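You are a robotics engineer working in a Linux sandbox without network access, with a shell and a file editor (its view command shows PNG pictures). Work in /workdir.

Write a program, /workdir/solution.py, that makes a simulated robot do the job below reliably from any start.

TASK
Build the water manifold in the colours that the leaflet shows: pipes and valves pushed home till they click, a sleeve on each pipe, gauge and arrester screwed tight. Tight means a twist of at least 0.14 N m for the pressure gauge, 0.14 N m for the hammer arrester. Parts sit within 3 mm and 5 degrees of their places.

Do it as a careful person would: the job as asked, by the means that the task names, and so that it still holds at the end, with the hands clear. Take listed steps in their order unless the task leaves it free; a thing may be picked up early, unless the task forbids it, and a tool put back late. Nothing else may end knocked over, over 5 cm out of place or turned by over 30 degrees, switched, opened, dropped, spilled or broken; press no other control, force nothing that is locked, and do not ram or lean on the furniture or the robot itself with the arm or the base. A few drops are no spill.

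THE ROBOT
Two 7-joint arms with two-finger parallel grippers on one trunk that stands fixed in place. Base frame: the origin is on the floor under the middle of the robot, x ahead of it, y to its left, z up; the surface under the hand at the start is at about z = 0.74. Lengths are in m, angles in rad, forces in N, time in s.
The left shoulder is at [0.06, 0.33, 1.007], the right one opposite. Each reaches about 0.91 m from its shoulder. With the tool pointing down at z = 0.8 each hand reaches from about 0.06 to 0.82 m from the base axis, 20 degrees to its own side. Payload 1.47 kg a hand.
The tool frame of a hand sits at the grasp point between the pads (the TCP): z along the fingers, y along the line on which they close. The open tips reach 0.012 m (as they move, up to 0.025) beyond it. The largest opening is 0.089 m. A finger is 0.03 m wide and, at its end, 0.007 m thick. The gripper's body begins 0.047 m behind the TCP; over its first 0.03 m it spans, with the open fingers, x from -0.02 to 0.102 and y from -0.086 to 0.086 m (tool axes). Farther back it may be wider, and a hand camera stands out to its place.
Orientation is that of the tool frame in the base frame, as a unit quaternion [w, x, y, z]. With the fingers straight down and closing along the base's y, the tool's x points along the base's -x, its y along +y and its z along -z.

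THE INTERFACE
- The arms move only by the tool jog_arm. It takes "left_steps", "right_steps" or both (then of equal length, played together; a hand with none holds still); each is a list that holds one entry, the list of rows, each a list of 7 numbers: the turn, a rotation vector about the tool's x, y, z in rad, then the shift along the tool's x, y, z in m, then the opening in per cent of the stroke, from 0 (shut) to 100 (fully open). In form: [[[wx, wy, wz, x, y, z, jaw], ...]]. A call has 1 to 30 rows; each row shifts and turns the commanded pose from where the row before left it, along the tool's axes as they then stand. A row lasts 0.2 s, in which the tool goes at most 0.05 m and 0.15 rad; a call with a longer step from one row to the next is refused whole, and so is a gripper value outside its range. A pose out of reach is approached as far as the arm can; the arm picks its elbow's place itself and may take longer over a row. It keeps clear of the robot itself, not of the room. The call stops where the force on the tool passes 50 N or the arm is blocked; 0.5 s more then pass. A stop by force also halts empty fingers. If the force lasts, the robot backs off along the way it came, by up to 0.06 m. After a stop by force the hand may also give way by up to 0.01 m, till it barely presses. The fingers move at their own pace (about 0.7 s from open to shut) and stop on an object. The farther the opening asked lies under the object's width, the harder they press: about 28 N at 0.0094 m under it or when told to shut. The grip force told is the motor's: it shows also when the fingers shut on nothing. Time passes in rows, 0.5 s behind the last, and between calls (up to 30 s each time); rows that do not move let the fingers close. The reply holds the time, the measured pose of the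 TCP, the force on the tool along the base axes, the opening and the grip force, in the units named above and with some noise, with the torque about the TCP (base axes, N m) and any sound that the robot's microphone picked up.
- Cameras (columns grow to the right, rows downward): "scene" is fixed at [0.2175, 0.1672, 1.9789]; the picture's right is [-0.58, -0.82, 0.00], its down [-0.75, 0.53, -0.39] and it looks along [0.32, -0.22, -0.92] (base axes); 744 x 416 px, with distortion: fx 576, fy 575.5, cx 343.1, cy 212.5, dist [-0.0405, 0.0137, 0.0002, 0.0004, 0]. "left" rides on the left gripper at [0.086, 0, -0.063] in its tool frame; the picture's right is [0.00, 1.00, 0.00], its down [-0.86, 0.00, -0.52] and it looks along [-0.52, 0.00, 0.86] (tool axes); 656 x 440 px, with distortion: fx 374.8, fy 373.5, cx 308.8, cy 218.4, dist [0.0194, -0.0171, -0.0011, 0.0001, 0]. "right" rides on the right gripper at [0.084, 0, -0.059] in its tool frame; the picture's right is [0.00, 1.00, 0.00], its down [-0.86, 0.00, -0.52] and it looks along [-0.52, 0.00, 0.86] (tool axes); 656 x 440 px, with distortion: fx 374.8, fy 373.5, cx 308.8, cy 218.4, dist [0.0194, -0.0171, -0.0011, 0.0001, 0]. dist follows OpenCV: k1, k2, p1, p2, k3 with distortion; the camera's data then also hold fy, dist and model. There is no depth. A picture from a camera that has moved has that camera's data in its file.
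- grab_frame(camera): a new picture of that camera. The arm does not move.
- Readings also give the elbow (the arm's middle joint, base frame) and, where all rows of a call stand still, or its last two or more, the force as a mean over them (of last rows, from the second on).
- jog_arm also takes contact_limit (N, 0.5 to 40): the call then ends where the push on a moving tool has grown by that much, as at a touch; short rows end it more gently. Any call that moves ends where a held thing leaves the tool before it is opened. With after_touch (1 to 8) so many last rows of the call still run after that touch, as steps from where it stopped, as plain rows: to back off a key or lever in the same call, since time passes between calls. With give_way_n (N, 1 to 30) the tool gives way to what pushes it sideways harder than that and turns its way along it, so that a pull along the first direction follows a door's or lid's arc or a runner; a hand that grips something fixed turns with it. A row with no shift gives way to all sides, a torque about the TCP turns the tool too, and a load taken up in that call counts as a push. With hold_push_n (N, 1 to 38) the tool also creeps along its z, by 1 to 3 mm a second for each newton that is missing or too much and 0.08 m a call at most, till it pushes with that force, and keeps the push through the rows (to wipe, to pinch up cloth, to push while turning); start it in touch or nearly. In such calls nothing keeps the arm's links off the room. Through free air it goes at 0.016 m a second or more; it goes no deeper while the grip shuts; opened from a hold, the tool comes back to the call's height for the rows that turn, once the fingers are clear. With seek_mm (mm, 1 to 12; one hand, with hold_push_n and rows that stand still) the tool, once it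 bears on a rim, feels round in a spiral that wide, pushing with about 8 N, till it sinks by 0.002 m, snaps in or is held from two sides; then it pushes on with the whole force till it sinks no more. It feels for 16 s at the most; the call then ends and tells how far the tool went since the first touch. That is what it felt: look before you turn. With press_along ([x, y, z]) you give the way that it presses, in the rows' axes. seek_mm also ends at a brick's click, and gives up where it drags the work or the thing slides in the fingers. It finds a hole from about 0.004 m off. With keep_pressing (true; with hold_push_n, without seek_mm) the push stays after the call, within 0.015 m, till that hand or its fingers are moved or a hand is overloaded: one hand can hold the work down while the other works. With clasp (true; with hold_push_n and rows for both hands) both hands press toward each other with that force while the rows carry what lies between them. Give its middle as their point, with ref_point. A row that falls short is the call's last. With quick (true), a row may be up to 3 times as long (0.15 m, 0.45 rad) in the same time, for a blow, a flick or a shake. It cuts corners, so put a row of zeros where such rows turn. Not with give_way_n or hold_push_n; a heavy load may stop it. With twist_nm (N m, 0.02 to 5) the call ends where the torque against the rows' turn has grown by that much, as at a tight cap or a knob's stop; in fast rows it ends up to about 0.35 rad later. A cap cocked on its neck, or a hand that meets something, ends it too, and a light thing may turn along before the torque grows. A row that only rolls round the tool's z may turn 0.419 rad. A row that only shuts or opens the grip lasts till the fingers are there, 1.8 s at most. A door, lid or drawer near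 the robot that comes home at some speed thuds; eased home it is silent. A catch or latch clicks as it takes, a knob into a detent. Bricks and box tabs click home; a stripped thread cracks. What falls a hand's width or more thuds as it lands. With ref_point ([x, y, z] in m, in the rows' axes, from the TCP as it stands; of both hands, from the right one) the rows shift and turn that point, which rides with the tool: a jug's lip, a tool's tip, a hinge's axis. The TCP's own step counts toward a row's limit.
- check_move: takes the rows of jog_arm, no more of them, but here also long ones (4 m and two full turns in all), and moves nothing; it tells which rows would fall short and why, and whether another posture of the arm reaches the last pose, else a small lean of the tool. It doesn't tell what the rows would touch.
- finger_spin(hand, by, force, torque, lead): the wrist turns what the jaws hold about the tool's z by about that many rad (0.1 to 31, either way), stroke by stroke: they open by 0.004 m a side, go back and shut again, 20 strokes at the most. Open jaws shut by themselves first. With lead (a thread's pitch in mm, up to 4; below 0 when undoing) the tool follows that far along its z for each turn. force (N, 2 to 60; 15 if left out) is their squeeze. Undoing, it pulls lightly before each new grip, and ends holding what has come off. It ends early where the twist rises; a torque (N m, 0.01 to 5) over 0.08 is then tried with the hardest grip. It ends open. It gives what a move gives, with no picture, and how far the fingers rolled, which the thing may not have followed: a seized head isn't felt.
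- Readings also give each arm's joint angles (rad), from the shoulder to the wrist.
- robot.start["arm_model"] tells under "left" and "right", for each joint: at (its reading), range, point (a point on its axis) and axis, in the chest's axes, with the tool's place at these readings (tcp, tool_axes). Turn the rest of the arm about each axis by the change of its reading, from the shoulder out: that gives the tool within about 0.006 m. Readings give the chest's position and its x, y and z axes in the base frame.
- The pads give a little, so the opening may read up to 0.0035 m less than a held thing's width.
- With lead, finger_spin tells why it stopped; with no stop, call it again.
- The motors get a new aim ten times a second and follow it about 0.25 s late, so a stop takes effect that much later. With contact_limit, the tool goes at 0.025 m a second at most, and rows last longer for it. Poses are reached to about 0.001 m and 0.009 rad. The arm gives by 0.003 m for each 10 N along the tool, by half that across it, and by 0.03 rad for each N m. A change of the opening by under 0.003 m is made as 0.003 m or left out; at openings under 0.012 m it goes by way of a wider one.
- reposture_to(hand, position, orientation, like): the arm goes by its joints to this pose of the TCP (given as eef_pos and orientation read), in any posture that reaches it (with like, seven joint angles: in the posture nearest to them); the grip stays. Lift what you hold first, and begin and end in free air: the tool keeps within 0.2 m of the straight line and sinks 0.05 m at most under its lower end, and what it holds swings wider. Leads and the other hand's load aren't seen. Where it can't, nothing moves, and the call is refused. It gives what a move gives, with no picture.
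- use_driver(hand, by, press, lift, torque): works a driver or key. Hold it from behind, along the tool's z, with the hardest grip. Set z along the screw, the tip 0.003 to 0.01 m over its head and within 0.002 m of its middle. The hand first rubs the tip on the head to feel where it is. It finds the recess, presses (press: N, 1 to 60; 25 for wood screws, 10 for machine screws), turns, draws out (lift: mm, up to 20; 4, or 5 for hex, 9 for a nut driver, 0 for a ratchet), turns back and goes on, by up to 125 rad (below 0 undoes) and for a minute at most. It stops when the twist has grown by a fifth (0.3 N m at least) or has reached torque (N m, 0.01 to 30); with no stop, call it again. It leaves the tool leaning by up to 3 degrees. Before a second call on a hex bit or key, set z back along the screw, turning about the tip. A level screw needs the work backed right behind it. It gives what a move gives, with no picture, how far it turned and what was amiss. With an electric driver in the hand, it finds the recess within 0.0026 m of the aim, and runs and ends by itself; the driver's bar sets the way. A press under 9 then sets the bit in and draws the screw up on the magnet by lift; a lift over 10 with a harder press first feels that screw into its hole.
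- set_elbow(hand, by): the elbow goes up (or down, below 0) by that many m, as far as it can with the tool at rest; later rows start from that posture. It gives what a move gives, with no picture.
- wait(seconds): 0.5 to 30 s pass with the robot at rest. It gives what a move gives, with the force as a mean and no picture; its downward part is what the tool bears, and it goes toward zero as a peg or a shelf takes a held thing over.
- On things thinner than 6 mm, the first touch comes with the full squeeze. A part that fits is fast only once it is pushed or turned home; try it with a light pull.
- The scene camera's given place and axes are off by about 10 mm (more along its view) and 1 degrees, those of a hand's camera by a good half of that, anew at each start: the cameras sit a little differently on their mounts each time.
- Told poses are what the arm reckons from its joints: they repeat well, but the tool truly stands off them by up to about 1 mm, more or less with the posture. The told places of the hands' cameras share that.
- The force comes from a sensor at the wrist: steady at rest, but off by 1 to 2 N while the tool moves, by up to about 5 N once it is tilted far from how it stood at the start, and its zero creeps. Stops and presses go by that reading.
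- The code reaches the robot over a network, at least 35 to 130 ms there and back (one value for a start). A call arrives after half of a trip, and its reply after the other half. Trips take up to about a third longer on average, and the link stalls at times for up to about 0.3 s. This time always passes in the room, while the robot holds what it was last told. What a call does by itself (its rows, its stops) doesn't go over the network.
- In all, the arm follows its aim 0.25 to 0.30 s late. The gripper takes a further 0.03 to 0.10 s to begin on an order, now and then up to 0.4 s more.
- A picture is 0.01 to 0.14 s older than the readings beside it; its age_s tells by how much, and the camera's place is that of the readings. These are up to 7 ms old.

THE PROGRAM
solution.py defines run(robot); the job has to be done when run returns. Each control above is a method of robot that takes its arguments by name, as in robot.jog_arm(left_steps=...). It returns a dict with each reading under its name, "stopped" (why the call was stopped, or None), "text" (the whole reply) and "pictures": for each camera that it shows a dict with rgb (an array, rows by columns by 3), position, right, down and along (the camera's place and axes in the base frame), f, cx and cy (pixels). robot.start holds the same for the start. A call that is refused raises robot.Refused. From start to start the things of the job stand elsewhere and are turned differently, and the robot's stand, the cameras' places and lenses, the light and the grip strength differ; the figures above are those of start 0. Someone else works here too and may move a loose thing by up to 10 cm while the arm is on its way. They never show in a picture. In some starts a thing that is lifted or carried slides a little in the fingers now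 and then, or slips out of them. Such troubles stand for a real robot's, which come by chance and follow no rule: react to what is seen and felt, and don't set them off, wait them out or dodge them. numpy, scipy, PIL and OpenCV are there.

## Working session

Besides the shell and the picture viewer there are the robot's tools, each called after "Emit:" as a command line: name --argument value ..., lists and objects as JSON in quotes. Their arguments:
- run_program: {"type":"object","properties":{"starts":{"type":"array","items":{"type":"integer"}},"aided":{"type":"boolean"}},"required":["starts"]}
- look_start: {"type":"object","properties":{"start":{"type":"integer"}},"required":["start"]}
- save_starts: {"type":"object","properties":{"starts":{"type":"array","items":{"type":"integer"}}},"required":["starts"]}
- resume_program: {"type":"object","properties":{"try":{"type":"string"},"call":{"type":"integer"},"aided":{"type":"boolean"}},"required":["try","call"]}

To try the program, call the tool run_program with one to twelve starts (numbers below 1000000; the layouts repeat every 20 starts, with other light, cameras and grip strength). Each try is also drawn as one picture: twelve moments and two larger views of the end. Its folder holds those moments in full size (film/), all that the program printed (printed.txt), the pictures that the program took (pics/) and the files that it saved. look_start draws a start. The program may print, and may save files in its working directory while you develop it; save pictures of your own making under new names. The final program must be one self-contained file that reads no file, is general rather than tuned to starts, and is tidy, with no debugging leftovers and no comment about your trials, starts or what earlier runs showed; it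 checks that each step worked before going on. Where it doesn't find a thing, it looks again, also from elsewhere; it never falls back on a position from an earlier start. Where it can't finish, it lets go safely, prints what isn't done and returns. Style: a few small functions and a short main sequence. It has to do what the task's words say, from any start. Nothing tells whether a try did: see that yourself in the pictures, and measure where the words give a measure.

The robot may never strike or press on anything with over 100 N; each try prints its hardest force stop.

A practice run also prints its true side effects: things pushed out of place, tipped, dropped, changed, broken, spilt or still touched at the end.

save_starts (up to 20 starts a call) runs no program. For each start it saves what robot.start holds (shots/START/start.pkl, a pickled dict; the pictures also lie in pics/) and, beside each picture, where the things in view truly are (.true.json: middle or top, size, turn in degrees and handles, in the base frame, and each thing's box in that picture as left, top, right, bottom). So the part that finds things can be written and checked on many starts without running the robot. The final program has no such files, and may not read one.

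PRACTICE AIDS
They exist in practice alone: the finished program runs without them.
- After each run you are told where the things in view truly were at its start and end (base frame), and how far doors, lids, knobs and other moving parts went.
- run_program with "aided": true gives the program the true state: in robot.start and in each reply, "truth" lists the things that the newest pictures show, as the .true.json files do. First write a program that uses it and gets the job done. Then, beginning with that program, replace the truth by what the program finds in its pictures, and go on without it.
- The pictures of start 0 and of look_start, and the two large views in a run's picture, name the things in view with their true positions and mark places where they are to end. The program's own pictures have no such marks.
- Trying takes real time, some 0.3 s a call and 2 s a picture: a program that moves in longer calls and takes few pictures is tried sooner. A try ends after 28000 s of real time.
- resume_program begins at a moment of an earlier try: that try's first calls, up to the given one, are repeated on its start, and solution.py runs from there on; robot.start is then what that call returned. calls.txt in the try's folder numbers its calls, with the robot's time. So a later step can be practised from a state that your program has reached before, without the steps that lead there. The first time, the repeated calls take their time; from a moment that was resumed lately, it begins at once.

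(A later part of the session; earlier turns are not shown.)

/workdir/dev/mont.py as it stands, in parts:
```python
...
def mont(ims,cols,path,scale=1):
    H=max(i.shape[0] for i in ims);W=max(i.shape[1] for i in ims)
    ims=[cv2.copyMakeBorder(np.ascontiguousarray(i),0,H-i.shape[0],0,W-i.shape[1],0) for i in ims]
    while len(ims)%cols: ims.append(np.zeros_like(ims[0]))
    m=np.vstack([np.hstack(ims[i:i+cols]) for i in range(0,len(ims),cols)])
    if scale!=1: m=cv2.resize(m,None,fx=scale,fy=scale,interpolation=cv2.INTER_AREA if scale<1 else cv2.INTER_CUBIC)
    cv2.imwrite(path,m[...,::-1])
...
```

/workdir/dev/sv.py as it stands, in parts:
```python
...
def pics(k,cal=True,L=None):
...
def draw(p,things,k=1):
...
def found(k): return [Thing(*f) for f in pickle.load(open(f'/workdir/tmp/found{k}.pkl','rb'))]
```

```bash
cd /workdir && cat src/a_base.py src/b_arm.py src/c_picture.py
```

```text
"""Builds the water manifold shown on the leaflet.

The hand cameras are calibrated on the bench, and every thing is found by fitting its shape to
their pictures. Each part is then looked at again, taken, stood upright in a free spot where that
is needed, fitted and checked.
"""
import itertools
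from functools import cache, cached_property

import cv2
import numpy as np
from scipy.optimize import least_squares, linear_sum_assignment
from scipy.spatial.transform import Rotation

TABLE = 0.74
STROKE = 0.089
UP = np.array([0.0, 0.0, 1.0])
RAD = np.pi / 180

# Ranges of hue, saturation and brightness, in pictures that are balanced to a grey bench.
PALETTE = {
    "red": (-25, 15, 0.28, 2, 0.15, 3), "orange": (14, 32, 0.35, 2, 0.2, 3), "copper": (12, 30, 0.22, 2, 0.15, 3),
    "brass": (34, 62, 0.33, 2, 0.12, 3), "yellow": (46, 70, 0.35, 2, 0.2, 3), "green": (95, 175, 0.18, 2, 0.1, 3),
    "blue": (205, 250, 0.32, 2, 0.15, 3), "white": (185, 260, 0.06, 0.3, 0.5, 3),
    "grey": (185, 260, 0.07, 0.35, 0.15, 3), "black": (-90, 450, -1, 0.35, -1, 0.5), "wood": (20, 52, 0.09, 0.45, 0.4, 3)}
MATERIALS = [*PALETTE, "any"]


class Setback(Exception):
    """A step did not work out and has to be tried anew."""


# ---------------------------------------------------------------- geometry

def unit(v):
    v = np.asarray(v, float)
    return v / np.maximum(np.linalg.norm(v, axis=-1, keepdims=True), 1e-12)


def frame(place=(0, 0, 0), turn=(0, 0, 0)):
    """A pose as a 4 x 4 matrix, from its place and a rotation vector or matrix."""
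    pose = np.eye(4)
    turn = np.asarray(turn, float)
    pose[:3, :3] = cv2.Rodrigues(turn)[0] if turn.ndim == 1 else turn
    pose[:3, 3] = place
    return pose


def turn_of(matrix):
    return Rotation.from_matrix(matrix[..., :3, :3]).as_rotvec()


def carry(pose, points):
    """Points (N x 3) given in one or many poses, in the frame that holds those poses."""
    return points @ np.swapaxes(pose[..., :3, :3], -1, -2) + pose[..., None, :3, 3]


def raised(pose, height):
    return frame(height * UP) @ pose


def gap(a, b):
    return float(np.linalg.norm(a[:3, 3] - b[:3, 3]))


def heading(v):
    return float(np.arctan2(v[1], v[0]))


def leaning(yaw, lean, place=(0, 0, 0)):
    """The tool pointing down, its camera toward yaw, then swung up toward yaw by lean."""
    return frame(place, yaw * UP) @ frame(turn=(0, -lean, 0)) @ frame(turn=(np.pi, 0, 0))


def finger_reach(opening):
    """How far the finger tips stand beyond the TCP: they swing on links."""
    return np.sqrt(0.055 ** 2 - (opening / 2 - 0.009) ** 2) - 0.0304


# ---------------------------------------------------------------- arms

class Chain:
    """The kinematics of one arm, for many postures at once."""
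    EASY = np.array([0, 0, 0, 1.7, 0, 1.0, 0])
    PULL = np.array([0.0, 0.02, 0.3, 0.02, 0.08, 0.02, 0.05])

    def __init__(self, start, hand):
        model = start["arm_model"][hand]
        chest = frame(start["chest position"], np.transpose(start["chest axes"]))
        self.at, self.range = np.array(model["at"]), np.array(model["range"])
        self.points = carry(chest, np.array(model["point"]))
        self.axes = unit(np.array(model["axis"]) @ chest[:3, :3].T)
        self.tool = chest @ frame(model["tcp"], turn_of(np.transpose(model["tool_axes"])))
        self.cross = [np.cross(np.eye(3), axis) for axis in self.axes]
        self.sense = np.sign(self.axes[0, 2])

    def forward(self, joints):
        """The tool's poses, and a point on and the direction of every joint's axis."""
        link = np.tile(np.eye(4), (len(joints), 1, 1))
        points, axes = [], []
        for j, cross in enumerate(self.cross):
            points.append(link[:, :3, :3] @ self.points[j] + link[:, :3, 3])
            axes.append(link[:, :3, :3] @ self.axes[j])
            angle = (joints[:, j] - self.at[j])[:, None, None]
            link[:, :3, :3] = link[:, :3, :3] @ (np.eye(3) + np.sin(angle) * cross
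                                                 + (1 - np.cos(angle)) * cross @ cross)
            link[:, :3, 3] = points[-1] - link[:, :3, :3] @ self.points[j]
        return link @ self.tool, np.stack(points, 1), np.stack(axes, 1)

    def follow(self, poses, joints, rounds=20, ease=0):
        """The postures near `joints` that reach the poses, and which of them do."""
        for k in range(rounds):
            tool, points, axes = self.forward(joints)
            miss = np.hstack([poses[:, :3, 3] - tool[:, :3, 3],
                              0.25 * turn_of(poses[:, :3, :3] @ tool[:, :3, :3].transpose(0, 2, 1))])
            rates = np.concatenate([np.cross(axes, tool[:, None, :3, 3] - points), 0.25 * axes], 2)
            jacobian = rates.transpose(0, 2, 1)
            inverse = rates @ np.linalg.inv(jacobian @ rates + (2e-3 if k < rounds - 10 else 1e-4) * np.eye(6))
            drift = (k < ease) * 2 * self.PULL * (self.EASY - joints)
            step = drift + (inverse @ (miss[..., None] - jacobian @ drift[..., None]))[..., 0]
            step /= np.maximum(1, np.abs(step).max(1, keepdims=True) / 0.4)
            joints = np.clip(joints + step, self.range[:, 0] + 0.12, self.range[:, 1] - 0.12)
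        return joints, np.linalg.norm(miss, axis=1) < 4e-4

    def solve(self, poses):
        """An elbow-up posture for each pose and its strain, which is infinite out of reach."""
        away = poses[:, :3, 3] - 0.2 * poses[:, :3, 2] - self.points[0]
        bearing = np.arctan2(away[:, 1], away[:, 0])
        roll = bearing - np.arctan2(-poses[:, 0, 1], poses[:, 1, 1]) - np.pi
        guess = np.tile(self.EASY, (len(poses), 1))
        guess[:, 0] = self.sense * bearing
        guess[:, 6] = self.sense * ((roll + np.pi) % (2 * np.pi) - np.pi)
        joints, reached = self.follow(poses, guess, rounds=40, ease=25)
        return joints, np.where(reached, self.strain(joints), np.inf)

    def strain(self, joints):
        room = np.minimum(joints - self.range[:, 0], self.range[:, 1] - joints)
        return (((joints - self.EASY) ** 2 * self.PULL).sum(1) + 6 * (np.maximum(0, 0.6 - room) ** 2).sum(1)
                + 3 * np.maximum(0, 0.9 - joints[:, 3]) ** 2 + 3 * np.maximum(0, 0.4 - np.abs(joints[:, 5])) ** 2)


class Arm:
    """One arm with its hand and camera. It keeps the pose that was last commanded."""

    def __init__(self, robot, hand):
        self.robot, self.hand = robot, hand
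        self.side = 1 if hand == "left" else -1
        self.chain = Chain(robot.start, hand)
        self.mount_error = np.zeros(6)
        self.bench_colour = None
        self.held = None
        self.read(robot.start)
        self.aim, self.jaw = self.pose, self.opening

    def read(self, reply):
        w, x, y, z = reply[self.hand + "_orientation"]
        self.pose = frame(reply[self.hand + "_eef_pos"], Rotation.from_quat([x, y, z, w]).as_matrix())
        self.joints = np.array(reply[self.hand + "_joint angles"])
        self.force = np.array(reply[self.hand + "_wrist_force"])
        self.opening = reply[self.hand + "_opening"]
        self.text, self.stopped = reply["text"], reply["stopped"]

    def jog(self, steps, **options):
        jaw = float(np.clip(100 * self.jaw / STROKE, 0, 100))
        rows = [[*map(float, step), jaw] for step in steps]
        self.read(self.robot.jog_arm(**{self.hand + "_steps": [rows]}, **options))

    def move(self, goal, step=0.04, settle=0, **options):
        """Goes straight to the goal; tells whether it got there without a stop."""
        turn = turn_of(np.linalg.inv(self.aim) @ goal)
        count = int(max(1, np.ceil(gap(self.aim, goal) / step), np.ceil(np.linalg.norm(turn) / 0.12)))
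        shift = self.aim[:3, :3].T @ (goal[:3, 3] - self.aim[:3, 3]) / count
        steps = [[*turn / count, *shift @ frame(turn=turn * k / count)[:3, :3]] for k in range(count)]
        steps += [np.zeros(6)] * settle
        for k in range(0, len(steps), 30):
            self.jog(steps[k:k + 30], **options)
            if self.stopped:
                break
        arrived = not self.stopped and gap(self.pose, goal) < 0.004
        self.aim = goal if arrived else self.pose
        return arrived

    def repose(self, joints):
        """Goes to a posture by a straight line in joint space."""
        goal = self.chain.forward(joints[None])[0][0]
        x, y, z, w = Rotation.from_matrix(goal[:3, :3]).as_quat().tolist()
        self.read(self.robot.reposture_to(hand=self.hand, position=goal[:3, 3].tolist(),
                                          orientation=[w, x, y, z], like=joints.tolist()))
        self.aim = self.pose if self.stopped else goal

    def set_jaw(self, opening):
        self.jaw = opening
        self.jog([np.zeros(6)])

    def look(self):
        self.jog([np.zeros(6)])
        return Picture(self.robot.grab_frame(camera=self.hand)["pictures"][self.hand], self)



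# ---------------------------------------------------------------- pictures

class Picture:
    """A hand camera's picture without distortion, and where it was taken from."""

    def __init__(self, shot, arm):
        self.arm, self.tool, self.opening, self.known = arm, arm.pose, arm.opening, []
        self.lens = np.array([[shot["f"], 0, shot["cx"]], [0, shot["fy"], shot["cy"]], [0, 0, 1]])
        self.rgb = cv2.undistort(shot["rgb"], self.lens, np.array(shot["dist"], float))
        self.told = frame(shot["position"], turn_of(np.transpose([shot["right"], shot["down"], shot["along"]])))

    @property
    def camera(self):
        return self.told @ frame(self.arm.mount_error[:3], self.arm.mount_error[3:])

    def project(self, points):
        """The pixels of points in the base frame, and their depths."""
        camera = self.camera
        local = (points - camera[:3, 3]) @ (camera[:3, :3] @ self.lens.T)
        depth = np.maximum(local[..., 2], 1e-3)
        return local[..., :2] / depth[..., None], depth

    def rays(self, pixels):
        return unit(np.column_stack([pixels, np.ones(len(pixels))]) @ np.linalg.inv(self.lens).T)

    def on_plane(self, pixels, height):
        camera = self.camera
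        rays = self.rays(pixels) @ camera[:3, :3].T
        return camera[:3, 3] + rays * ((height - camera[2, 3]) / np.minimum(rays[:, 2:], -0.05))

    @cached_property
    def evidence(self):
        """For each material, how much each pixel speaks for (up to 100) or against it."""
        colours = np.float32(cv2.GaussianBlur(np.float32(self.rgb), (0, 0), 0.6) / self.arm.bench_colour)
        hue, saturation, brightness = cv2.split(cv2.cvtColor(colours, cv2.COLOR_RGB2HSV))
        values = np.array([(hue + 45) % 360 - 45, saturation, brightness])
        maps = np.zeros((len(MATERIALS), *hue.shape), np.int8)
        for layer, ranges in zip(maps, np.reshape([*PALETTE.values()], (-1, 3, 2, 1, 1))):
            inside = np.minimum(values - ranges[:, 0], ranges[:, 1] - values) * [[[30]], [[3000]], [[1200]]]
            layer[:] = np.clip(inside.min(0), -100, 100)
        return maps

    @cached_property
    def depth(self):
        """How far the view is free of the fingers and of the things that were accounted for."""
        depth = np.zeros(self.rgb.shape[:2], np.float32)
        depth[3:-3, 3:-3] = 9
        for prism in finger_shape(self.opening).prisms:
            self.draw(prism, self.tool, depth)
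        return depth

    def draw(self, prism, pose, depth):
        """Enters a prism in the depth map; gives the pixels that it covers, with a margin."""
        pixels, depths = self.project(carry(pose, np.vstack([prism.low, prism.high])))
        mask = np.zeros(depth.shape, np.uint8)
        if depths.min() > 0.005:
            hull = cv2.convexHull(np.int32(np.round(pixels)))
            v, u = np.nonzero(cv2.fillConvexPoly(mask, hull, 1))
            rays, eye = self.rays(np.column_stack([u, v])), np.linalg.inv(pose) @ self.camera
            depth[v, u] = np.minimum(depth[v, u], prism.entry(eye[:3, 3], rays @ eye[:3, :3].T) * rays[:, 2])
            cv2.polylines(mask, [hull], True, 1, 7)
        return np.nonzero(mask)

    def account_for(self, thing):
        """Lets a known thing hide what is behind it and claim the pixels that look like it."""
        if thing.pose is not None and thing not in self.known:
            self.known.append(thing)
            claimed = np.zeros(self.depth.shape, bool)
            for prism in thing.shape.prisms:
                inside = self.draw(prism, thing.pose, self.depth)
                kin = [MATERIALS.index(name) for name in (prism.material, *["white"] * (prism.material == "blue"))]
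                claimed[inside] |= self.evidence[(kin, *np.array(inside)[..., None])].max(1) > -50
            self.evidence[:, claimed] = np.minimum(self.evidence[:, claimed], 0)

    def index(self, pixels):
        height, width = self.rgb.shape[:2]
        return (np.int32(np.clip(pixels[..., 1] + 0.5, 0, height - 1)),
                np.int32(np.clip(pixels[..., 0] + 0.5, 0, width - 1)))


def matched_rays(pictures):
    """Marks that show in two pictures: the two told camera poses and the two rays of each."""
    finder, marks, pairs = cv2.SIFT_create(contrastThreshold=0.008, enable_precise_upscale=True), [], []
    for picture in pictures:
        grey = cv2.cvtColor(picture.rgb, cv2.COLOR_RGB2GRAY)
        lit = cv2.erode(np.uint8(cv2.blur(grey, (7, 7)) > 0.4 * np.median(grey)), np.ones((9, 9)))
        spots, looks = finder.detectAndCompute(grey, lit)
        pixels = np.array([spot.pt for spot in spots])
        marks.append((picture, picture.rays(pixels), picture.on_plane(pixels, TABLE), looks))
    for (one, rays_a, spots_a, looks_a), (two, rays_b, spots_b, looks_b) in itertools.combinations(marks, 2):
        near = np.uint8(np.linalg.norm(spots_a[:, None] - spots_b, axis=2) < 0.05)
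        for match in cv2.BFMatcher().knnMatch(looks_a, looks_b, k=2, mask=near):
            if len(match) == 2 and match[0].distance < 0.7 * match[1].distance:
                pairs.append((one.told, two.told, rays_a[match[0].queryIdx], rays_b[match[0].trainIdx]))
    return [np.array(column) for column in zip(*pairs)]


def calibrate(arm, pictures):
    """Finds how the camera sits on its mount: rays to one mark must meet, most of them on the bench."""
    poses_a, poses_b, rays_a, rays_b = matched_rays(pictures)

    def misses(error, bench_weight):
        first, second = (poses @ frame(error[:3], error[3:]) for poses in (poses_a, poses_b))
        a, b = (first[:, :3, :3] @ rays_a[..., None])[..., 0], (second[:, :3, :3] @ rays_b[..., None])[..., 0]
        base, normal = second[:, :3, 3] - first[:, :3, 3], np.cross(a, b)
        sine = np.linalg.norm(normal, axis=1)
        height = first[:, 2, 3] + a[:, 2] * (np.cross(base, b) * normal).sum(1) / sine ** 2
        return 1000 * np.concatenate([(unit(normal) * base).sum(1), bench_weight * sine * (height - TABLE)])

    for scale, bench_weight in ((3, 0), (1, 0), (1, 1), (0.4, 1)):
        arm.mount_error = least_squares(misses, arm.mount_error, loss="cauchy", f_scale=scale,
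                                        x_scale=0.01, args=(bench_weight,)).x
    arm.bench_colour = np.median(np.vstack([picture.rgb[:280:4, ::4] for picture in pictures]), axis=(0, 1))
```

```bash
cd /workdir && cat src/d_shape.py src/e_models.py src/f_fit.py src/g_things.py
```

```text
# ---------------------------------------------------------------- shapes

class Prism:
    """A prism along the z of `pose`, given in mm; with many sides it is a cylinder."""

    def __init__(self, material, radius, low, high, sides=24, at=(0, 0, 0), turn=(0, 0, 0)):
        self.material, self.sides = material, sides
        self.pose = frame(np.array(at) / 1000, np.array(turn) * RAD)
        angles = 2 * np.pi * np.arange(sides) / sides
        flats = np.column_stack([np.cos(angles), np.sin(angles)])
        ring = (flats + np.roll(flats, 1, 0)) / (1 + np.cos(angles[1])) * radius
        self.low, self.high = (carry(self.pose, np.column_stack([ring, np.full(sides, z)]) / 1000) for z in (low, high))
        self.normals = np.vstack([np.column_stack([flats, 0 * angles]), -UP, UP]) @ self.pose[:3, :3].T
        self.offsets = (self.normals * np.vstack([self.low, self.low[0], self.high[0]])).sum(1)

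    def entry(self, origins, ways):
        """How many `ways` from its origin each ray enters; infinite where it misses."""
        slope, depth = ways @ self.normals.T + 1e-12, self.offsets - origins @ self.normals.T
        enter = np.where(slope < 0, depth / slope, -np.inf).max(-1)
        return np.where(enter < np.where(slope > 0, depth / slope, np.inf).min(-1), enter, np.inf)

    def skin(self, grain):
        """Rows of point, normal and area, spread over the faces."""
        rows = []
        for k in range(self.sides):
            across, along = self.low[(k + 1) % self.sides] - self.low[k], self.high[k] - self.low[k]
            points = (self.low[k] + spread(across, grain)[:, None] + spread(along, grain)).reshape(-1, 3)
            area = np.linalg.norm(np.cross(across, along)) / len(points)
            rows += [[*point, *self.normals[k], area] for point in points]
        sizes = np.ptp(self.low @ self.pose[:3, :3], axis=0)[:2, None] * self.pose[:3, :2].T
        grid = (spread(sizes[0], grain)[:, None] + spread(sizes[1], grain) - sizes.sum(0) / 2).reshape(-1, 3)
        area = np.linalg.norm(np.cross(*sizes)) / len(grid)
        for ring, normal in ((self.low, self.normals[-2]), (self.high, self.normals[-1])):
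            points = grid + ring.mean(0)
            rows += [[*point, *normal, area] for point in points if np.all(self.normals @ point < self.offsets + 1e-6)]
        return np.array(rows)

    def edges(self, grain):
        """Rows of point, direction, the normals of the two faces that meet, and whether they meet sharply."""
        rows = []
        for k, side in enumerate(self.normals[:-2]):
            after = (k + 1) % self.sides
            for a, b, other, sharp in ((self.low[k], self.low[after], self.normals[-2], True),
                                       (self.high[k], self.high[after], self.normals[-1], True),
                                       (self.low[k], self.high[k], self.normals[k - 1], self.sides == 4)):
                rows += [[*point, *unit(b - a), *side, *other, sharp] for point in a + spread(b - a, grain)]
        return np.array(rows)


def spread(span, grain):
    count = int(np.ceil(np.linalg.norm(span) / grain))
    return (np.arange(count)[:, None] + 0.5) / count * span


class Shape:
    """A rigid thing made of prisms."""
    SIGHTS = unit([[np.cos(2.4 * k) * np.sqrt(1 - z * z), np.sin(2.4 * k) * np.sqrt(1 - z * z), z]
                   for k, z in enumerate(np.linspace(-0.995, 0.995, 200))])

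    def __init__(self, prisms, grain=0.003):
        self.prisms, self.grain = prisms, grain
        self.corners = np.vstack([ring for prism in prisms for ring in (prism.low, prism.high)])

    def hidden(self, points, ways):
        """Whether the shape itself stands between the points and an eye that lies `ways` from them."""
        start = points + 20 * ways
        return np.any([prism.entry(start, -ways) < 20 - 5e-5 for prism in self.prisms], axis=0)

    def gather(self, sample):
        rows = [(sample(prism, self.grain), MATERIALS.index(prism.material)) for prism in self.prisms]
        return np.vstack([r for r, _ in rows]), np.concatenate([np.full(len(r), m) for r, m in rows])

    @cached_property
    def skin(self):
        return self.gather(Prism.skin)

    @cached_property
    def edges(self):
        return self.gather(Prism.edges)

    @cached_property
    def shown(self):
        """For each line of sight, the area that each point of the skin shows."""
        rows = self.skin[0]
        facing = np.maximum(0, self.SIGHTS @ rows[:, 3:6].T) * rows[:, 6] * 1e6
        for areas, sight in zip(facing, self.SIGHTS):
            areas[areas > 0] *= ~self.hidden(rows[areas > 0, :3], sight)
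        return facing

    def outline(self, eye):
        """The visible edges: their points, directions, and materials."""
        rows, materials = self.edges
        ways = unit(eye - rows[:, :3])
        first, second = (ways * rows[:, 6:9]).sum(1) > 0, (ways * rows[:, 9:12]).sum(1) > 0
        keep = np.flatnonzero((first != second) | (first & (rows[:, 12] > 0)))
        keep = keep[~self.hidden(rows[keep, :3] + 2e-4 * ways[keep], ways[keep])]
        return rows[keep, :3], rows[keep, 3:6], materials[keep]


def pipe_shape(colour):
    return Shape([Prism(colour, 8, -45, 45), Prism("any", 7.9, -45.1, 45.1), Prism("any", 5.2, -45.2, 45.2)])


def sleeve_shape(colour):
    return Shape([Prism(colour, 11.5, -10, 10), Prism(colour, 8.6, -10.1, 10.1)], grain=0.002)


def valve_shape(colour):
    return Shape([Prism("brass", 13.5, -32, 32), Prism("any", 12.3, -35, 35), Prism(colour, 9, 34, 35.3),
                  Prism("any", 8.5, -35.1, -34), Prism("brass", 3.5, 12, 21, 12, turn=(0, -90, 0)),
                  Prism(colour, 4.5, -18, 18, 12, at=(-24.5, 0, 0))])


def gauge_shape(_):
    return Shape([Prism("brass", 6.6, -34, -23), Prism("brass", 8.5, -23, -10), Prism("black", 25, -10, 10),
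                  Prism("white", 23.5, 9, 10.3), Prism("grey", 24.8, -10.1, -9)])


def arrester_shape(_):
    return Shape([Prism("brass", 6.6, -52, -41), Prism("brass", 11.5, -41, -31), Prism("copper", 11, -31, -22),
                  Prism("copper", 13, -22, 52)])


def board_shape(_):
    prisms = [Prism("wood", (85, 170), 0, 12, 4), Prism("red", (10, 30), 11, 12.2, 4, at=(3, 30, 0)),
              Prism("blue", (10, 30), 11, 12.2, 4, at=(-73, 30, 0))]
    prisms += [Prism("grey", (75, 9), 12, 22, 4, at=(0, y, 0)) for y in (122, -68)]
    for x, colour in ((45, "red"), (-45, "blue")):
        along = dict(at=(x, 0, 39), turn=(-90, 0, 0))
        prisms += [Prism("brass", 16, -128, 138, **along), Prism("brass", 18, -138, -128, **along),
                   Prism("brass", 20, 138, 157, **along), Prism(colour, 14.5, 157, 168, **along),
                   Prism(colour, 17.5, 114, 130, **along), Prism(colour, 17.5, -76, -60, **along),
                   Prism("brass", 11.2, 50, 72, at=(x, -105, 0)), Prism("any", 7.3, 71, 72.1, at=(x, -105, 0))]
        for y in (90, 30, -30):
            prisms += [Prism("brass", 13, 50, 79, at=(x, y, 0)), Prism(colour, 12.5, 79, 84, at=(x, y, 0)),
                       Prism("any", 9.5, 83, 84.1, at=(x, y, 0))]
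    return Shape(prisms, grain=0.008)


def rack_shape(_):
    return Shape([Prism("wood", (60, 105), 0, 30, 4)], grain=0.008)


def leaflet_shape(_):
    front = dict(sides=4, at=(75, 0, 131), turn=(0, -60, 0))
    return Shape([Prism("white", (150, 210), -2, 0, **front), Prism("any", (135, 195), -1, 0.1, **front)], grain=0.006)


def finger_shape(opening):
    tip, half = 1000 * finger_reach(opening), 500 * opening
    return Shape([Prism("black", (15.5, thick / 2), tip - back, tip - front, 4, at=(0, side * (half + thick / 2), 0))
                  for side in (1, -1) for thick, front, back in ((7.5, 0, 14), (14, 14, 40), (24, 40, 55), (45, 55, 75))],
                 grain=0.004)


# For each kind: its shape, the material that gives it away, and the ways it rests (tilt, roll about its axis).
KINDS = {
    "board": (board_shape, "blue", [(0, 0)]),
    "leaflet": (leaflet_shape, "white", [(0, 0)]),
    "rack": (rack_shape, "wood", [(0, 0)]),
    "pipe": (pipe_shape, None, [(0, 0), (90, 0)]),
    "gauge": (gauge_shape, "black", [(0, 0), (45, 0), (90, 0), (180, 0)]),
    "arrester": (arrester_shape, "copper", [(0, 0), (90, 0), (180, 0)]),
    "valve": (valve_shape, None, [(0, 0), (90, 20), (90, 160), (180, 0)]),
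    "sleeve": (sleeve_shape, None, [(0, 0), (90, 0)])}


# ---------------------------------------------------------------- fitting shapes to pictures

DICE = np.random.default_rng(0)


def nudged(poses, steps):
    """Poses shifted and turned about their own origins, along the base axes."""
    result = np.array(np.broadcast_to(poses, (*steps.shape[:-1], 4, 4)))
    turns = Rotation.from_rotvec(steps[..., 3:].reshape(-1, 3)).as_matrix().reshape(*steps.shape[:-1], 3, 3)
    result[..., :3, :3] = turns @ result[..., :3, :3]
    result[..., :3, 3] += steps[..., :3]
    return result


def support(shape, poses, pictures, count=400):
    """For each pose: the area (mm2) that agrees with the pictures less that which doesn't, and the area seen."""
    rows, materials = shape.skin
    some = np.flatnonzero((materials != MATERIALS.index("any")) & shape.shown.any(0))
    stride = max(1, len(some) / count)
    some = some[np.int32(np.arange(0, len(some) - 0.5, stride))]
    points, shown = carry(poses, rows[some, :3]), shape.shown[:, some] * stride
    gain, seen = np.zeros((2, len(poses)))
    for picture in pictures:
        near = np.flatnonzero(np.all(np.abs(picture.project(poses[:, :3, 3])[0] - picture.lens[:2, 2]) < 480, axis=1))
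        sights = ((picture.camera[:3, 3] - poses[near, None, :3, 3]) @ poses[near, :3, :3])[:, 0]
        pixels, depths = picture.project(points[near])
        v, u = picture.index(pixels)
        areas = shown[np.argmax(sights @ shape.SIGHTS.T, axis=1)] * (depths < picture.depth[v, u] + 0.003)
        gain[near] += (areas * picture.evidence[materials[some], v, u]).sum(1) / 100
        seen[near] += areas.sum(1)
    return gain, seen


def search(shape, poses, pictures, play):
    """The best pose near any of those given; `play` scales the shifts and turns that are tried."""
    poses = poses[np.argsort(-support(shape, poses, pictures, 120)[0])]
    for keep, scale in ((24, 1), (12, 0.7), (6, 0.5), (3, 0.3), (2, 0.2), (1, 0.1)):
        poses = poses[:keep]
        steps = DICE.normal(size=(len(poses), 240 // max(len(poses), 2), 6)) * play * scale
        steps[:, 0] = 0
        tried = nudged(poses[:, None], steps)
        gains = support(shape, tried.reshape(-1, 4, 4), pictures)[0].reshape(tried.shape[:2])
        poses = tried[np.arange(len(poses)), gains.argmax(1)][np.argsort(-gains.max(1))]
    return poses[0]


def edge_offsets(shape, pose, picture, span):
    """Points of the outline, their normals in the picture, how far along these (px) an edge shows, and how clearly."""
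    points, ways, materials = shape.outline((np.linalg.inv(pose) @ picture.camera)[:3, 3])
    pixels, depths = picture.project(carry(pose, points))
    along = picture.project(carry(pose, points + 1e-4 * ways))[0] - pixels
    normals = unit(along[:, ::-1] * (1, -1))
    reach = np.clip(span * picture.lens[0, 0] / np.median(depths), 1.2, 12)
    steps = np.arange(-np.ceil(reach) - 3, np.ceil(reach) + 3.1, 0.5)
    lines = np.float32(pixels[:, None] + steps[:, None] * normals[:, None])
    colours = cv2.remap(np.float32(picture.rgb), lines, None, cv2.INTER_LINEAR) / picture.arm.bench_colour
    change = np.linalg.norm(colours[:, 4:] - colours[:, :-4], axis=2)
    v, u = picture.index(lines)
    own = picture.evidence[materials[:, None], v, u]
    fits = 0.6 + 0.004 * np.maximum(own[:, 8:], own[:, :-8])
    before, peak, after = change[:, 1:-3], change[:, 2:-2], change[:, 3:-1]
    worth = (peak > before) * (peak >= after) * np.sqrt(peak) * fits * np.exp(-(steps[4:-4] / reach) ** 2)
    best = np.arange(len(points)), worth.argmax(1)
    offsets = steps[4:-4][best[1]] + 0.25 * ((after - before) / np.maximum(2 * peak - before - after, 1e-6))[best]
    free = (depths < picture.depth[v, u][:, np.abs(steps) <= 3].min(1) + 0.004) & (worth[best] > 0.1)
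    clarity = np.minimum(worth[best] / 0.5, 1) ** 2 * np.linalg.norm(along, axis=1) * depths / 0.0375
    return points, normals, offsets, clarity * free


def polish(shape, pose, pictures, play, spans=(0.003, 0.002, 0.001, 0.001)):
    """Moves the pose, as far as `play` lets it, till the shape's outline lies on the pictures' edges."""
    step = np.zeros(6)
    for span in spans:
        now = nudged(pose, step * play)
        probes = nudged(pose, (step + 0.01 * np.eye(6)) * play)
        rates, offsets, weights = [], [], []
        for picture in pictures:
            points, normals, offset, clarity = edge_offsets(shape, now, picture, span)
            moved = picture.project(carry(probes, points))[0] - picture.project(carry(now, points))[0]
            rates, offsets, weights = rates + [100 * (moved * normals).sum(2).T], offsets + [offset], weights + [clarity]
        rates, offsets, weights = np.vstack(rates), np.concatenate(offsets), np.concatenate(weights)
        change = np.zeros(6)
        for scale in (400 * span, 0.8, 0.5):
            weighted = rates.T * weights * 0.2 / (1 + ((offsets - rates @ change) / (0.3 + scale)) ** 2)
            change = np.linalg.solve(weighted @ rates + np.eye(6), weighted @ offsets - step)
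        step += change
    return nudged(pose, step * play)


# ---------------------------------------------------------------- things on the bench

CELL, CORNER, CELLS = 0.0015, np.array([0.0, -0.9]), (900, 1200)
SLIDING = np.array([0.004, 0.004, 0, 0, 0, 0.12])
LOOSE = np.array([0.004, 0.004, 0.004, 0.2, 0.2, 0.2])


def cells(points):
    index = np.int32(np.clip((points[..., :2] - CORNER) / CELL + 0.5, 0, np.subtract(CELLS, 1)))
    return index[..., 0], index[..., 1]


def on_bench(points):
    return (points[..., 0] > 0.28) & (points[..., 0] < 1.02) & (np.abs(points[..., 1]) < 0.66)


@cache
def shape_of(kind, colour):
    return KINDS[kind][0](colour)


class Thing:
    """A thing of the job and its pose, as far as that is known."""

    def __init__(self, kind, colour=None, pose=None):
        self.kind, self.colour, self.shape = kind, colour, shape_of(kind, colour)
        self.key = MATERIALS.index(colour or KINDS[kind][1])
        self.rests = np.array([frame(turn=(tilt * RAD, 0, 0)) @ frame(turn=roll * RAD * UP) for tilt, roll in KINDS[kind][2]])
        self.pose, self.fitted, self.drawn = pose, False, None

    def __str__(self):
        return f"{self.colour or ''} {self.kind}".strip()

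    def patches(self):
        """The heights of its upper side, piece by piece, as windows of the bench's grid."""
        if self.drawn is None or self.drawn[0] is not self.pose:
            back, patches = np.linalg.inv(self.pose), []
            for prism in self.shape.prisms:
                rows, columns = cells(carry(self.pose, np.vstack([prism.low, prism.high])))
                window = np.s_[rows.min():rows.max() + 1, columns.min():columns.max() + 1]
                sky = np.dstack([np.mgrid[window].transpose(1, 2, 0) * CELL + CORNER, 2 + 0 * np.mgrid[window][0]])
                patches.append((window, 2 - prism.entry(carry(back, sky), -back[:3, 2])))
            self.drawn = self.pose, patches
        return self.drawn[1]

    def match(self, pictures):
        """How well the pictures bear out its pose, from -1 to 1; 0 where they don't show it."""
        gain, seen = support(self.shape, self.pose[None], pictures)
        return gain[0] / (seen[0] + 0.2 * self.shape.shown[:, self.shape.skin[1] == self.key].sum(1).mean())


def relief(things):
    """A map of heights over the bench."""
    heights = np.full(CELLS, TABLE, np.float32)
    for thing in things:
        for window, patch in thing.patches() if thing.pose is not None else ():
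            heights[window] = np.maximum(heights[window], patch)
    return heights


def guesses(thing, pictures, floor, near, within, count=3000):
    """Resting poses that put the thing's telling material where some picture shows that material."""
    sightings = []
    for picture in pictures:
        v, u = np.nonzero((picture.evidence[thing.key] > 50) & (picture.depth > 0.13))
        spots = picture.on_plane(np.column_stack([u, v]), TABLE + 0.02)
        sightings += [np.hstack([spots, picture.camera[:3, 3] - spots])[on_bench(spots)]]
    sightings = np.vstack(sightings)
    if not len(sightings):
        return sightings
    spots, ways = np.split(DICE.choice(sightings, 2 * count), 2, axis=1)
    poses = nudged(DICE.choice(thing.rests, 2 * count), DICE.uniform(-np.pi, np.pi, (2 * count, 1)) * np.eye(6)[5])
    marks = carry(poses, DICE.choice(thing.shape.skin[0][thing.shape.skin[1] == thing.key, :3], (2 * count, 1)))[:, 0]
    lowest = carry(poses, thing.shape.corners)[..., 2].min(1)
    level = TABLE + DICE.choice([0, 0, 0.012, 0.03], 2 * count)
    lowest += 0.022 * (thing.kind == "pipe") * (level > TABLE + 0.02) * poses[:, 2, 2]
    poses[:, :3, 3] = spots - marks + ways * ((level - lowest + marks[:, 2] - spots[:, 2]) / ways[:, 2])[:, None]
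    keep = (np.abs(floor[cells(poses[:, :3, 3])] - level) < 0.002) & on_bench(poses[:, :3, 3])
    return poses[keep & (np.linalg.norm(poses[:, :2, 3] - near[:2], axis=1) < within)]


def locate(thing, pictures, others, near=np.zeros(2), within=2.0):
    """Finds the thing among what the others don't account for; tells how well it matches there."""
    for picture, other in itertools.product(pictures, others):
        picture.account_for(other)
    poses = guesses(thing, pictures, relief([other for other in others if other.kind in ("board", "rack")]), near, within)
    if not len(poses):
        return -1
    thing.pose = search(thing.shape, poses, pictures, SLIDING * (3 if thing.kind in ("board", "leaflet", "rack") else 1))
    showing = [picture for picture in pictures if thing.match([picture]) > 0.05]
    if showing:
        thing.pose = polish(thing.shape, thing.pose, showing, SLIDING)
    return thing.match(pictures)
```

```bash
cd /workdir && cat dev/sv.py dev/det.py dev/slog.py dev/t_survey.py dev/build.py dev/mont.py; ls tmp runs; ls runs/009_start0 runs/009_start0/pics | head -50
```

```text
import glob,types,pickle,os,json,time
from slog import *
exec(''.join(open(f).read() for f in sorted(glob.glob('/workdir/src/*.py'))))
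np.set_printoptions(precision=2,suppress=True,linewidth=200)
def pics(k,cal=True,L=None):
    L=L or survey(k); arms={h:types.SimpleNamespace(hand=h,mount_error=np.zeros(6),bench_colour=None,held=None) for h in('left','right')}; P=[]
    for e in L:
        a=arms[e['hand']]; a.pose=e['pose']; a.opening=e['opening']; P.append(Picture(e,a))
    if cal:
        C=pickle.load(open('/workdir/tmp/cal.pkl','rb'))
        for h in arms:
            arms[h].mount_error=C[k,h]
            arms[h].bench_colour=np.median(np.vstack([p.rgb[:280:4,::4].reshape(-1,3) for p in P[:12] if p.arm.hand==h]),0)
    return arms,P
def truth(k): return json.load(open(f'/workdir/shots/{k}/pics/000_scene.true.json'))['things']
from mont import mont
def overlay(p,things,centre,r,s=400,gain=True):
    (px,),(d,)=p.project(np.array([centre])); h=r*375/d; k=s/2/h
    M=np.array([[1/k,0,px[0]-h],[0,1/k,px[1]-h]])
    im=cv2.warpAffine(p.rgb,M,(s,s),flags=cv2.INTER_CUBIC|cv2.WARP_INVERSE_MAP)
    im=np.clip(im/p.arm.bench_colour*(180,170,155),0,255).astype(np.uint8)
    for sh,T in things:
        pts,dirs,m=sh.outline((np.linalg.inv(T)@p.camera)[:3,3])
        if not len(pts): continue
        for u in (p.project(carry(T,pts))[0]-px+h)*k: cv2.circle(im,(int(u[0]*16),int(u[1]*16)),16,(0,255,255),-1,cv2.LINE_AA,4)
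    return im
def old(run):
    L=pickle.load(open(f'/workdir/runs/{run}_start0/log.pkl','rb'))
    for e in L: e['pose']=frame(e['p'],e['R']); e['opening']=e['open']
    arms,P0=pics(0); P=[]
    for e in L:
        a=arms[e['hand']]; a.pose=e['pose']; a.opening=e['opening']; P.append(Picture(e,a)); P[-1].tag=e.get('tag','')
    return P
COL=np.array([(255,0,0),(255,140,0),(150,70,30),(160,140,0),(255,255,0),(0,200,0),(0,60,255),(255,255,255),(170,170,220),(60,0,90),(230,190,150),(0,0,0)],np.uint8)
def labels(p):
    e=p.evidence[:-1]; l=COL[e.argmax(0)]; l[e.max(0)<=0]=(110,110,110); l[p.depth<.13]//=2; return l
def draw(p,things,k=1):
    im=cv2.resize(p.rgb,None,fx=k,fy=k,interpolation=2)
    for t in things:
        if t.pose is None: continue
        pts,dirs,m=t.shape.outline((np.linalg.inv(t.pose)@p.camera)[:3,3])
        if len(pts):
            for u in (p.project(carry(t.pose,pts))[0]+.5)*k-.5:
                if abs(u).max()<3000: cv2.circle(im,(int(u[0]*16),int(u[1]*16)),8,(0,255,255),-1,cv2.LINE_AA,4)
    return im
def found(k): return [Thing(*f) for f in pickle.load(open(f'/workdir/tmp/found{k}.pkl','rb'))]
from sv import *
import sys
def detect(k):
    arms,P=pics(k); P=P[:12]; found=[]; out=[]
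    for kind,col in [('board',None),('leaflet',None),('rack',None)]:
        t=Thing(kind,col); m=locate(t,P,found); found.append(t); out.append(f'{kind[0]}{m:.2f}')
    for kind,col in [('pipe',c) for c in('red','blue') for _ in range(3)]+[('gauge',None),('arrester',None)]+[('valve',c) for c in('red','blue') for _ in range(3)]+[('sleeve',c) for c in('green','green','yellow','orange','white','white')]:
        t=Thing(kind,col); m=locate(t,P,found); found.append(t); out.append(f'{kind[0]}{m:.2f}')
    err=[]
    for t in truth(k):
        c=np.array(t['centre']); d=[np.linalg.norm((f.pose@[-.0075*(f.kind=='valve'),0,0,1])[:3]-c) for f in found if f.kind in t['name'] and f.pose is not None]; err.append(min(d+[1])*1000)
    return found,P,' '.join(out),np.array(err)
if __name__=='__main__':
    for k in eval(sys.argv[1]):
        t0=time.time(); found,P,o,err=detect(k); print(k,o,'| err %.1f %.1f %.1f'%(err[:6].max(),err[6:12].max(),err[12:].max()),'%.0fs'%(time.time()-t0),flush=True)
        pickle.dump([(f.kind,f.colour,f.pose) for f in found],open(f'../tmp/found{k}.pkl','wb'))
import pickle,cv2,numpy as np,glob
def load(path):
    L=pickle.load(open(path,'rb'))
    for e in L:
        if e.get('png') is not None: e['rgb']=cv2.imdecode(np.frombuffer(e['png'],np.uint8),1)
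    return L
def survey(k):
    return load(sorted(glob.glob(f'/workdir/runs/0[01][09]_start{k}/log.pkl'))[-1])
import pickle
LOG = []
class Picture:
    def __init__(self, shot, arm):
        LOG.append(dict(shot, rgb=None, png=cv2.imencode('.png', shot['rgb'])[1].tobytes(), pose=arm.pose, opening=arm.opening, hand=arm.hand))
def view_pose(target, yaw, lean, distance):
    pose = leaning(yaw, lean)
    pose[:3, 3] = np.array(target) - pose[:3, :3] @ (np.array([.086, 0, -.063]) + distance * unit([-.39, 0, .92]))
    return pose
SURVEY = [(.45, .38, 0, 25, .42), (.76, .38, 0, 38, .42), (.74, .10, -25, 45, .42), (.48, .08, -70, 31, .40), (.52, .22, 40, 3, .40), (.66, .28, 20, 60, .42)]
def run(robot):
    arms = [Arm(robot, h) for h in ('left', 'right')]
    def to(a, pose):
        q, s = a.chain.solve(pose[None])
        try: a.repose(q[0])
        except robot.Refused as e: print('REFUSED', e)
        if np.abs(a.joints - q[0]).max() > .05 or a.stopped: print('DIFF', a.joints, a.stopped)
    park = lambda a: leaning(0, .3, (.36, .42 * a.side, 1.08))
    for a in arms: to(a, park(a))
    for a in arms:
        for x, y, yaw, lean, d in SURVEY:
            to(a, view_pose((x, y * a.side, TABLE), yaw * a.side * RAD, lean * RAD, d)); a.look()
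        if a.hand == 'right':
            to(a, leaning(12 * RAD, 62 * RAD, (.68, -.07, .93))); a.look()
        to(a, park(a))
    pickle.dump(LOG, open('log.pkl', 'wb'))
import sys,glob
src=''.join(open(f).read() for f in sorted(glob.glob('/workdir/src/*.py')))
for t in sys.argv[1:]: src+='\n'+open(f'/workdir/dev/{t}.py').read()
open('/workdir/solution.py','w').write(src)
import sys,pickle,cv2,numpy as np
def mont(ims,cols,path,scale=1):
    H=max(i.shape[0] for i in ims);W=max(i.shape[1] for i in ims)
    ims=[cv2.copyMakeBorder(np.ascontiguousarray(i),0,H-i.shape[0],0,W-i.shape[1],0) for i in ims]
    while len(ims)%cols: ims.append(np.zeros_like(ims[0]))
    m=np.vstack([np.hstack(ims[i:i+cols]) for i in range(0,len(ims),cols)])
    if scale!=1: m=cv2.resize(m,None,fx=scale,fy=scale,interpolation=cv2.INTER_AREA if scale<1 else cv2.INTER_CUBIC)
    cv2.imwrite(path,m[...,::-1])
if __name__=='__main__':
    L=pickle.load(open(sys.argv[1],'rb')); idx=eval(sys.argv[2]); cols=int(sys.argv[3]); sc=float(sys.argv[4]) if len(sys.argv)>4 else 1
    ims=[]
    for i in idx:
        im=L[i]['rgb'].copy(); cv2.putText(im,f"{i} {L[i].get('tag','')}",(3,18),0,.6,(255,0,255),2); ims.append(im)
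    mont(ims,cols,'tmp/m.png',sc)
runs:
002_start1
003_start0
004_start0
005_start0
006_start0
007_start0
008_start0
009_start0
009_start1
009_start2
009_start3
009_start4
009_start5
009_start6
009_start7
009_start8
009_start9
010_start10
010_start11
010_start12
010_start13
010_start14
010_start15
010_start16
010_start17
010_start18
010_start19

tmp:
a.png
cal.pkl
col.pkl
found0.pkl
found1.pkl
found10.pkl
found11.pkl
found12.pkl
found13.pkl
found14.pkl
found15.pkl
found16.pkl
found17.pkl
found18.pkl
found19.pkl
found2.pkl
found3.pkl
found4.pkl
found5.pkl
found6.pkl
found7.pkl
found8.pkl
found9.pkl
fx4.pkl
l005.png
l007.png
l009.png
m.png
m1.png
sc0.png
sc1.png
sc2.png
sc3.png
sc4.png
t.py
runs/009_start0:
calls.txt
film
film.png
log.pkl
pics
printed.txt
solution.py

runs/009_start0/pics:
000_left.json
000_left.png
000_right.json
000_right.png
000_scene.json
000_scene.png
006_left.json
006_left.png
009_left.json
009_left.png
013_left.json
013_left.png
016_left.json
016_left.png
020_left.json
020_left.png
023_left.json
023_left.png
028_right.json
028_right.png
031_right.json
031_right.png
035_right.json
035_right.png
038_right.json
038_right.png
042_right.json
042_right.png
045_right.json
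045_right.png
049_right.json
049_right.png
```

View /workdir/start0/pics/000_scene.png

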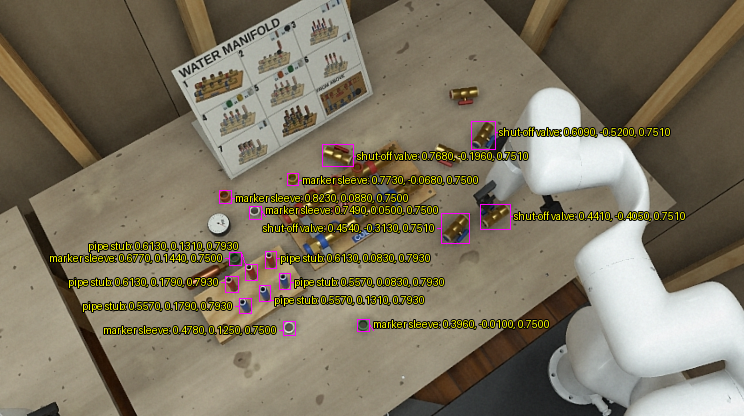

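```bash
cd /workdir/dev && cat > x.py <<'E'
from sv import *
arms,P=pics(2); F=found(2)
mont([draw(P[i],F) for i in (2,5,8,11,1,3)],2,'../tmp/m.png')
E
python3 x.py
```

```text
(no output)
```

View /workdir/tmp/m.png

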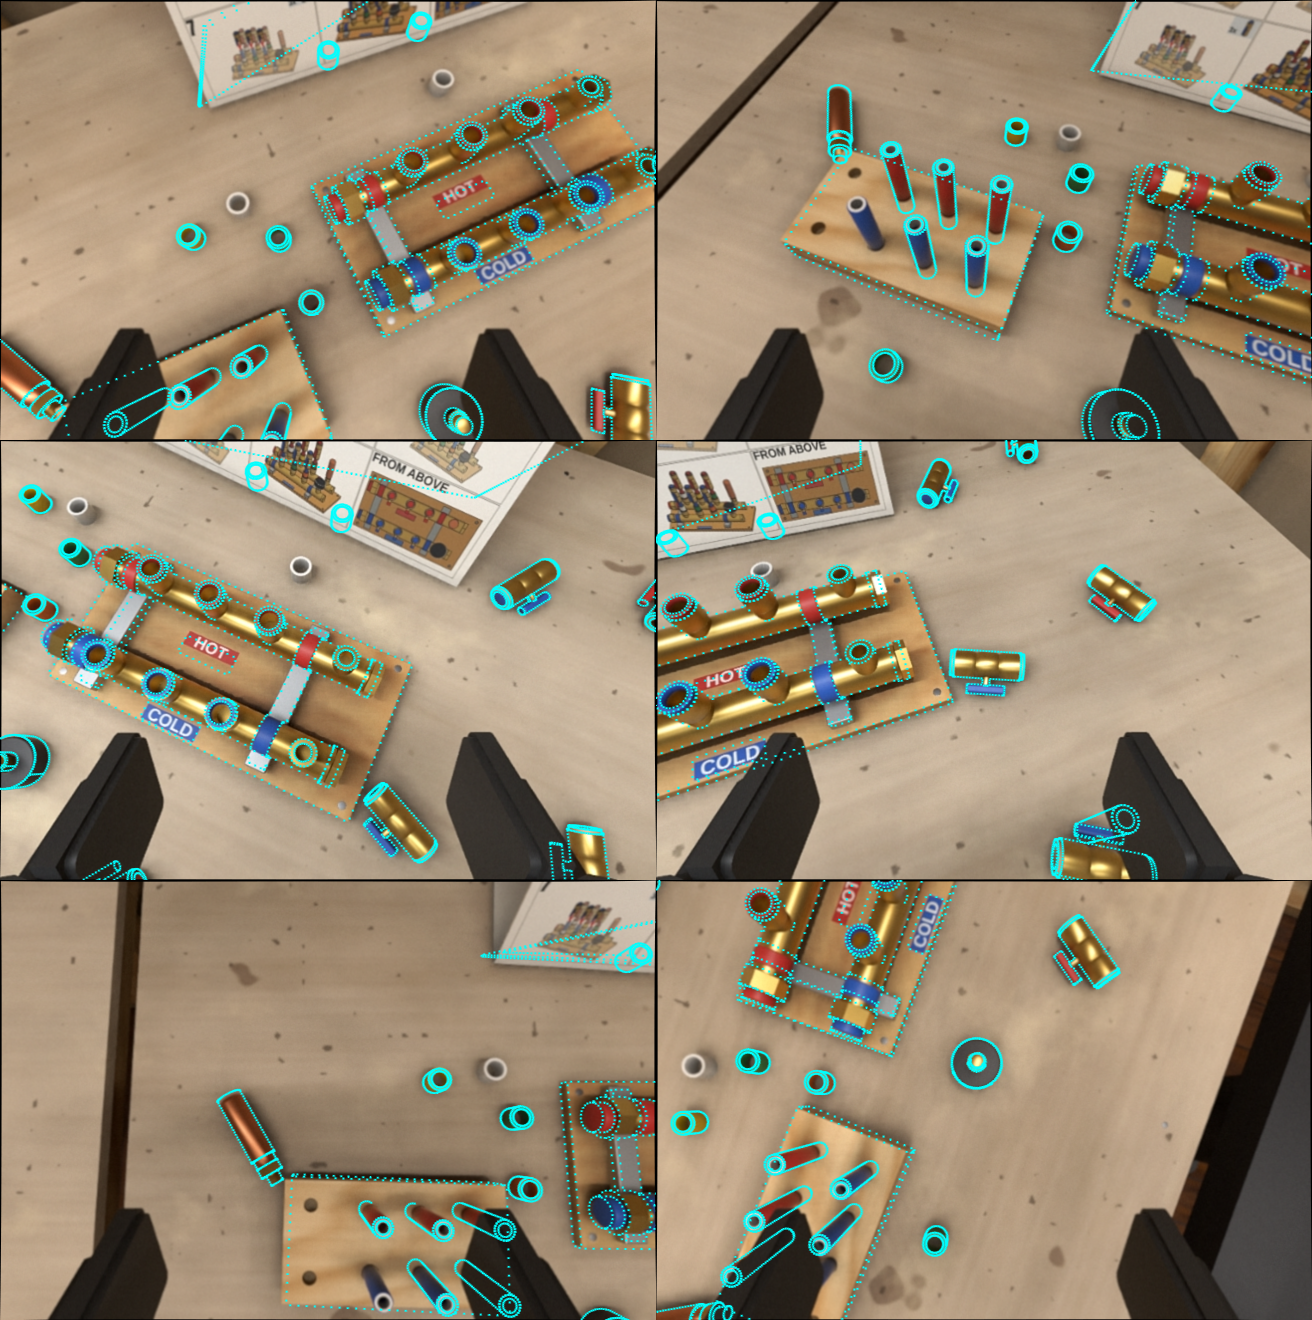

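```bash
cd /workdir/dev && cat > x.py <<'E'
from sv import *
arms,P=pics(2)
sc=cv2.imread('/workdir/shots/2/pics/000_scene.png')[...,::-1]
arms,P0=pics(0)
mont([P[12].rgb,P0[12].rgb,cv2.resize(sc[:220,150:478],None,fx=2,fy=2,interpolation=2),P0[5].rgb],2,'../tmp/m.png')
E
python3 x.py; ls ../runs/004_start0 ../runs/003_start0; ls ../tmp/l00*
```

```text
../runs/003_start0:
calls.txt
film
film.png
pics
printed.txt
solution.py

../runs/004_start0:
calls.txt
film
film.png
log.pkl
pics
printed.txt
solution.py
../tmp/l005.png
../tmp/l007.png
../tmp/l009.png
```

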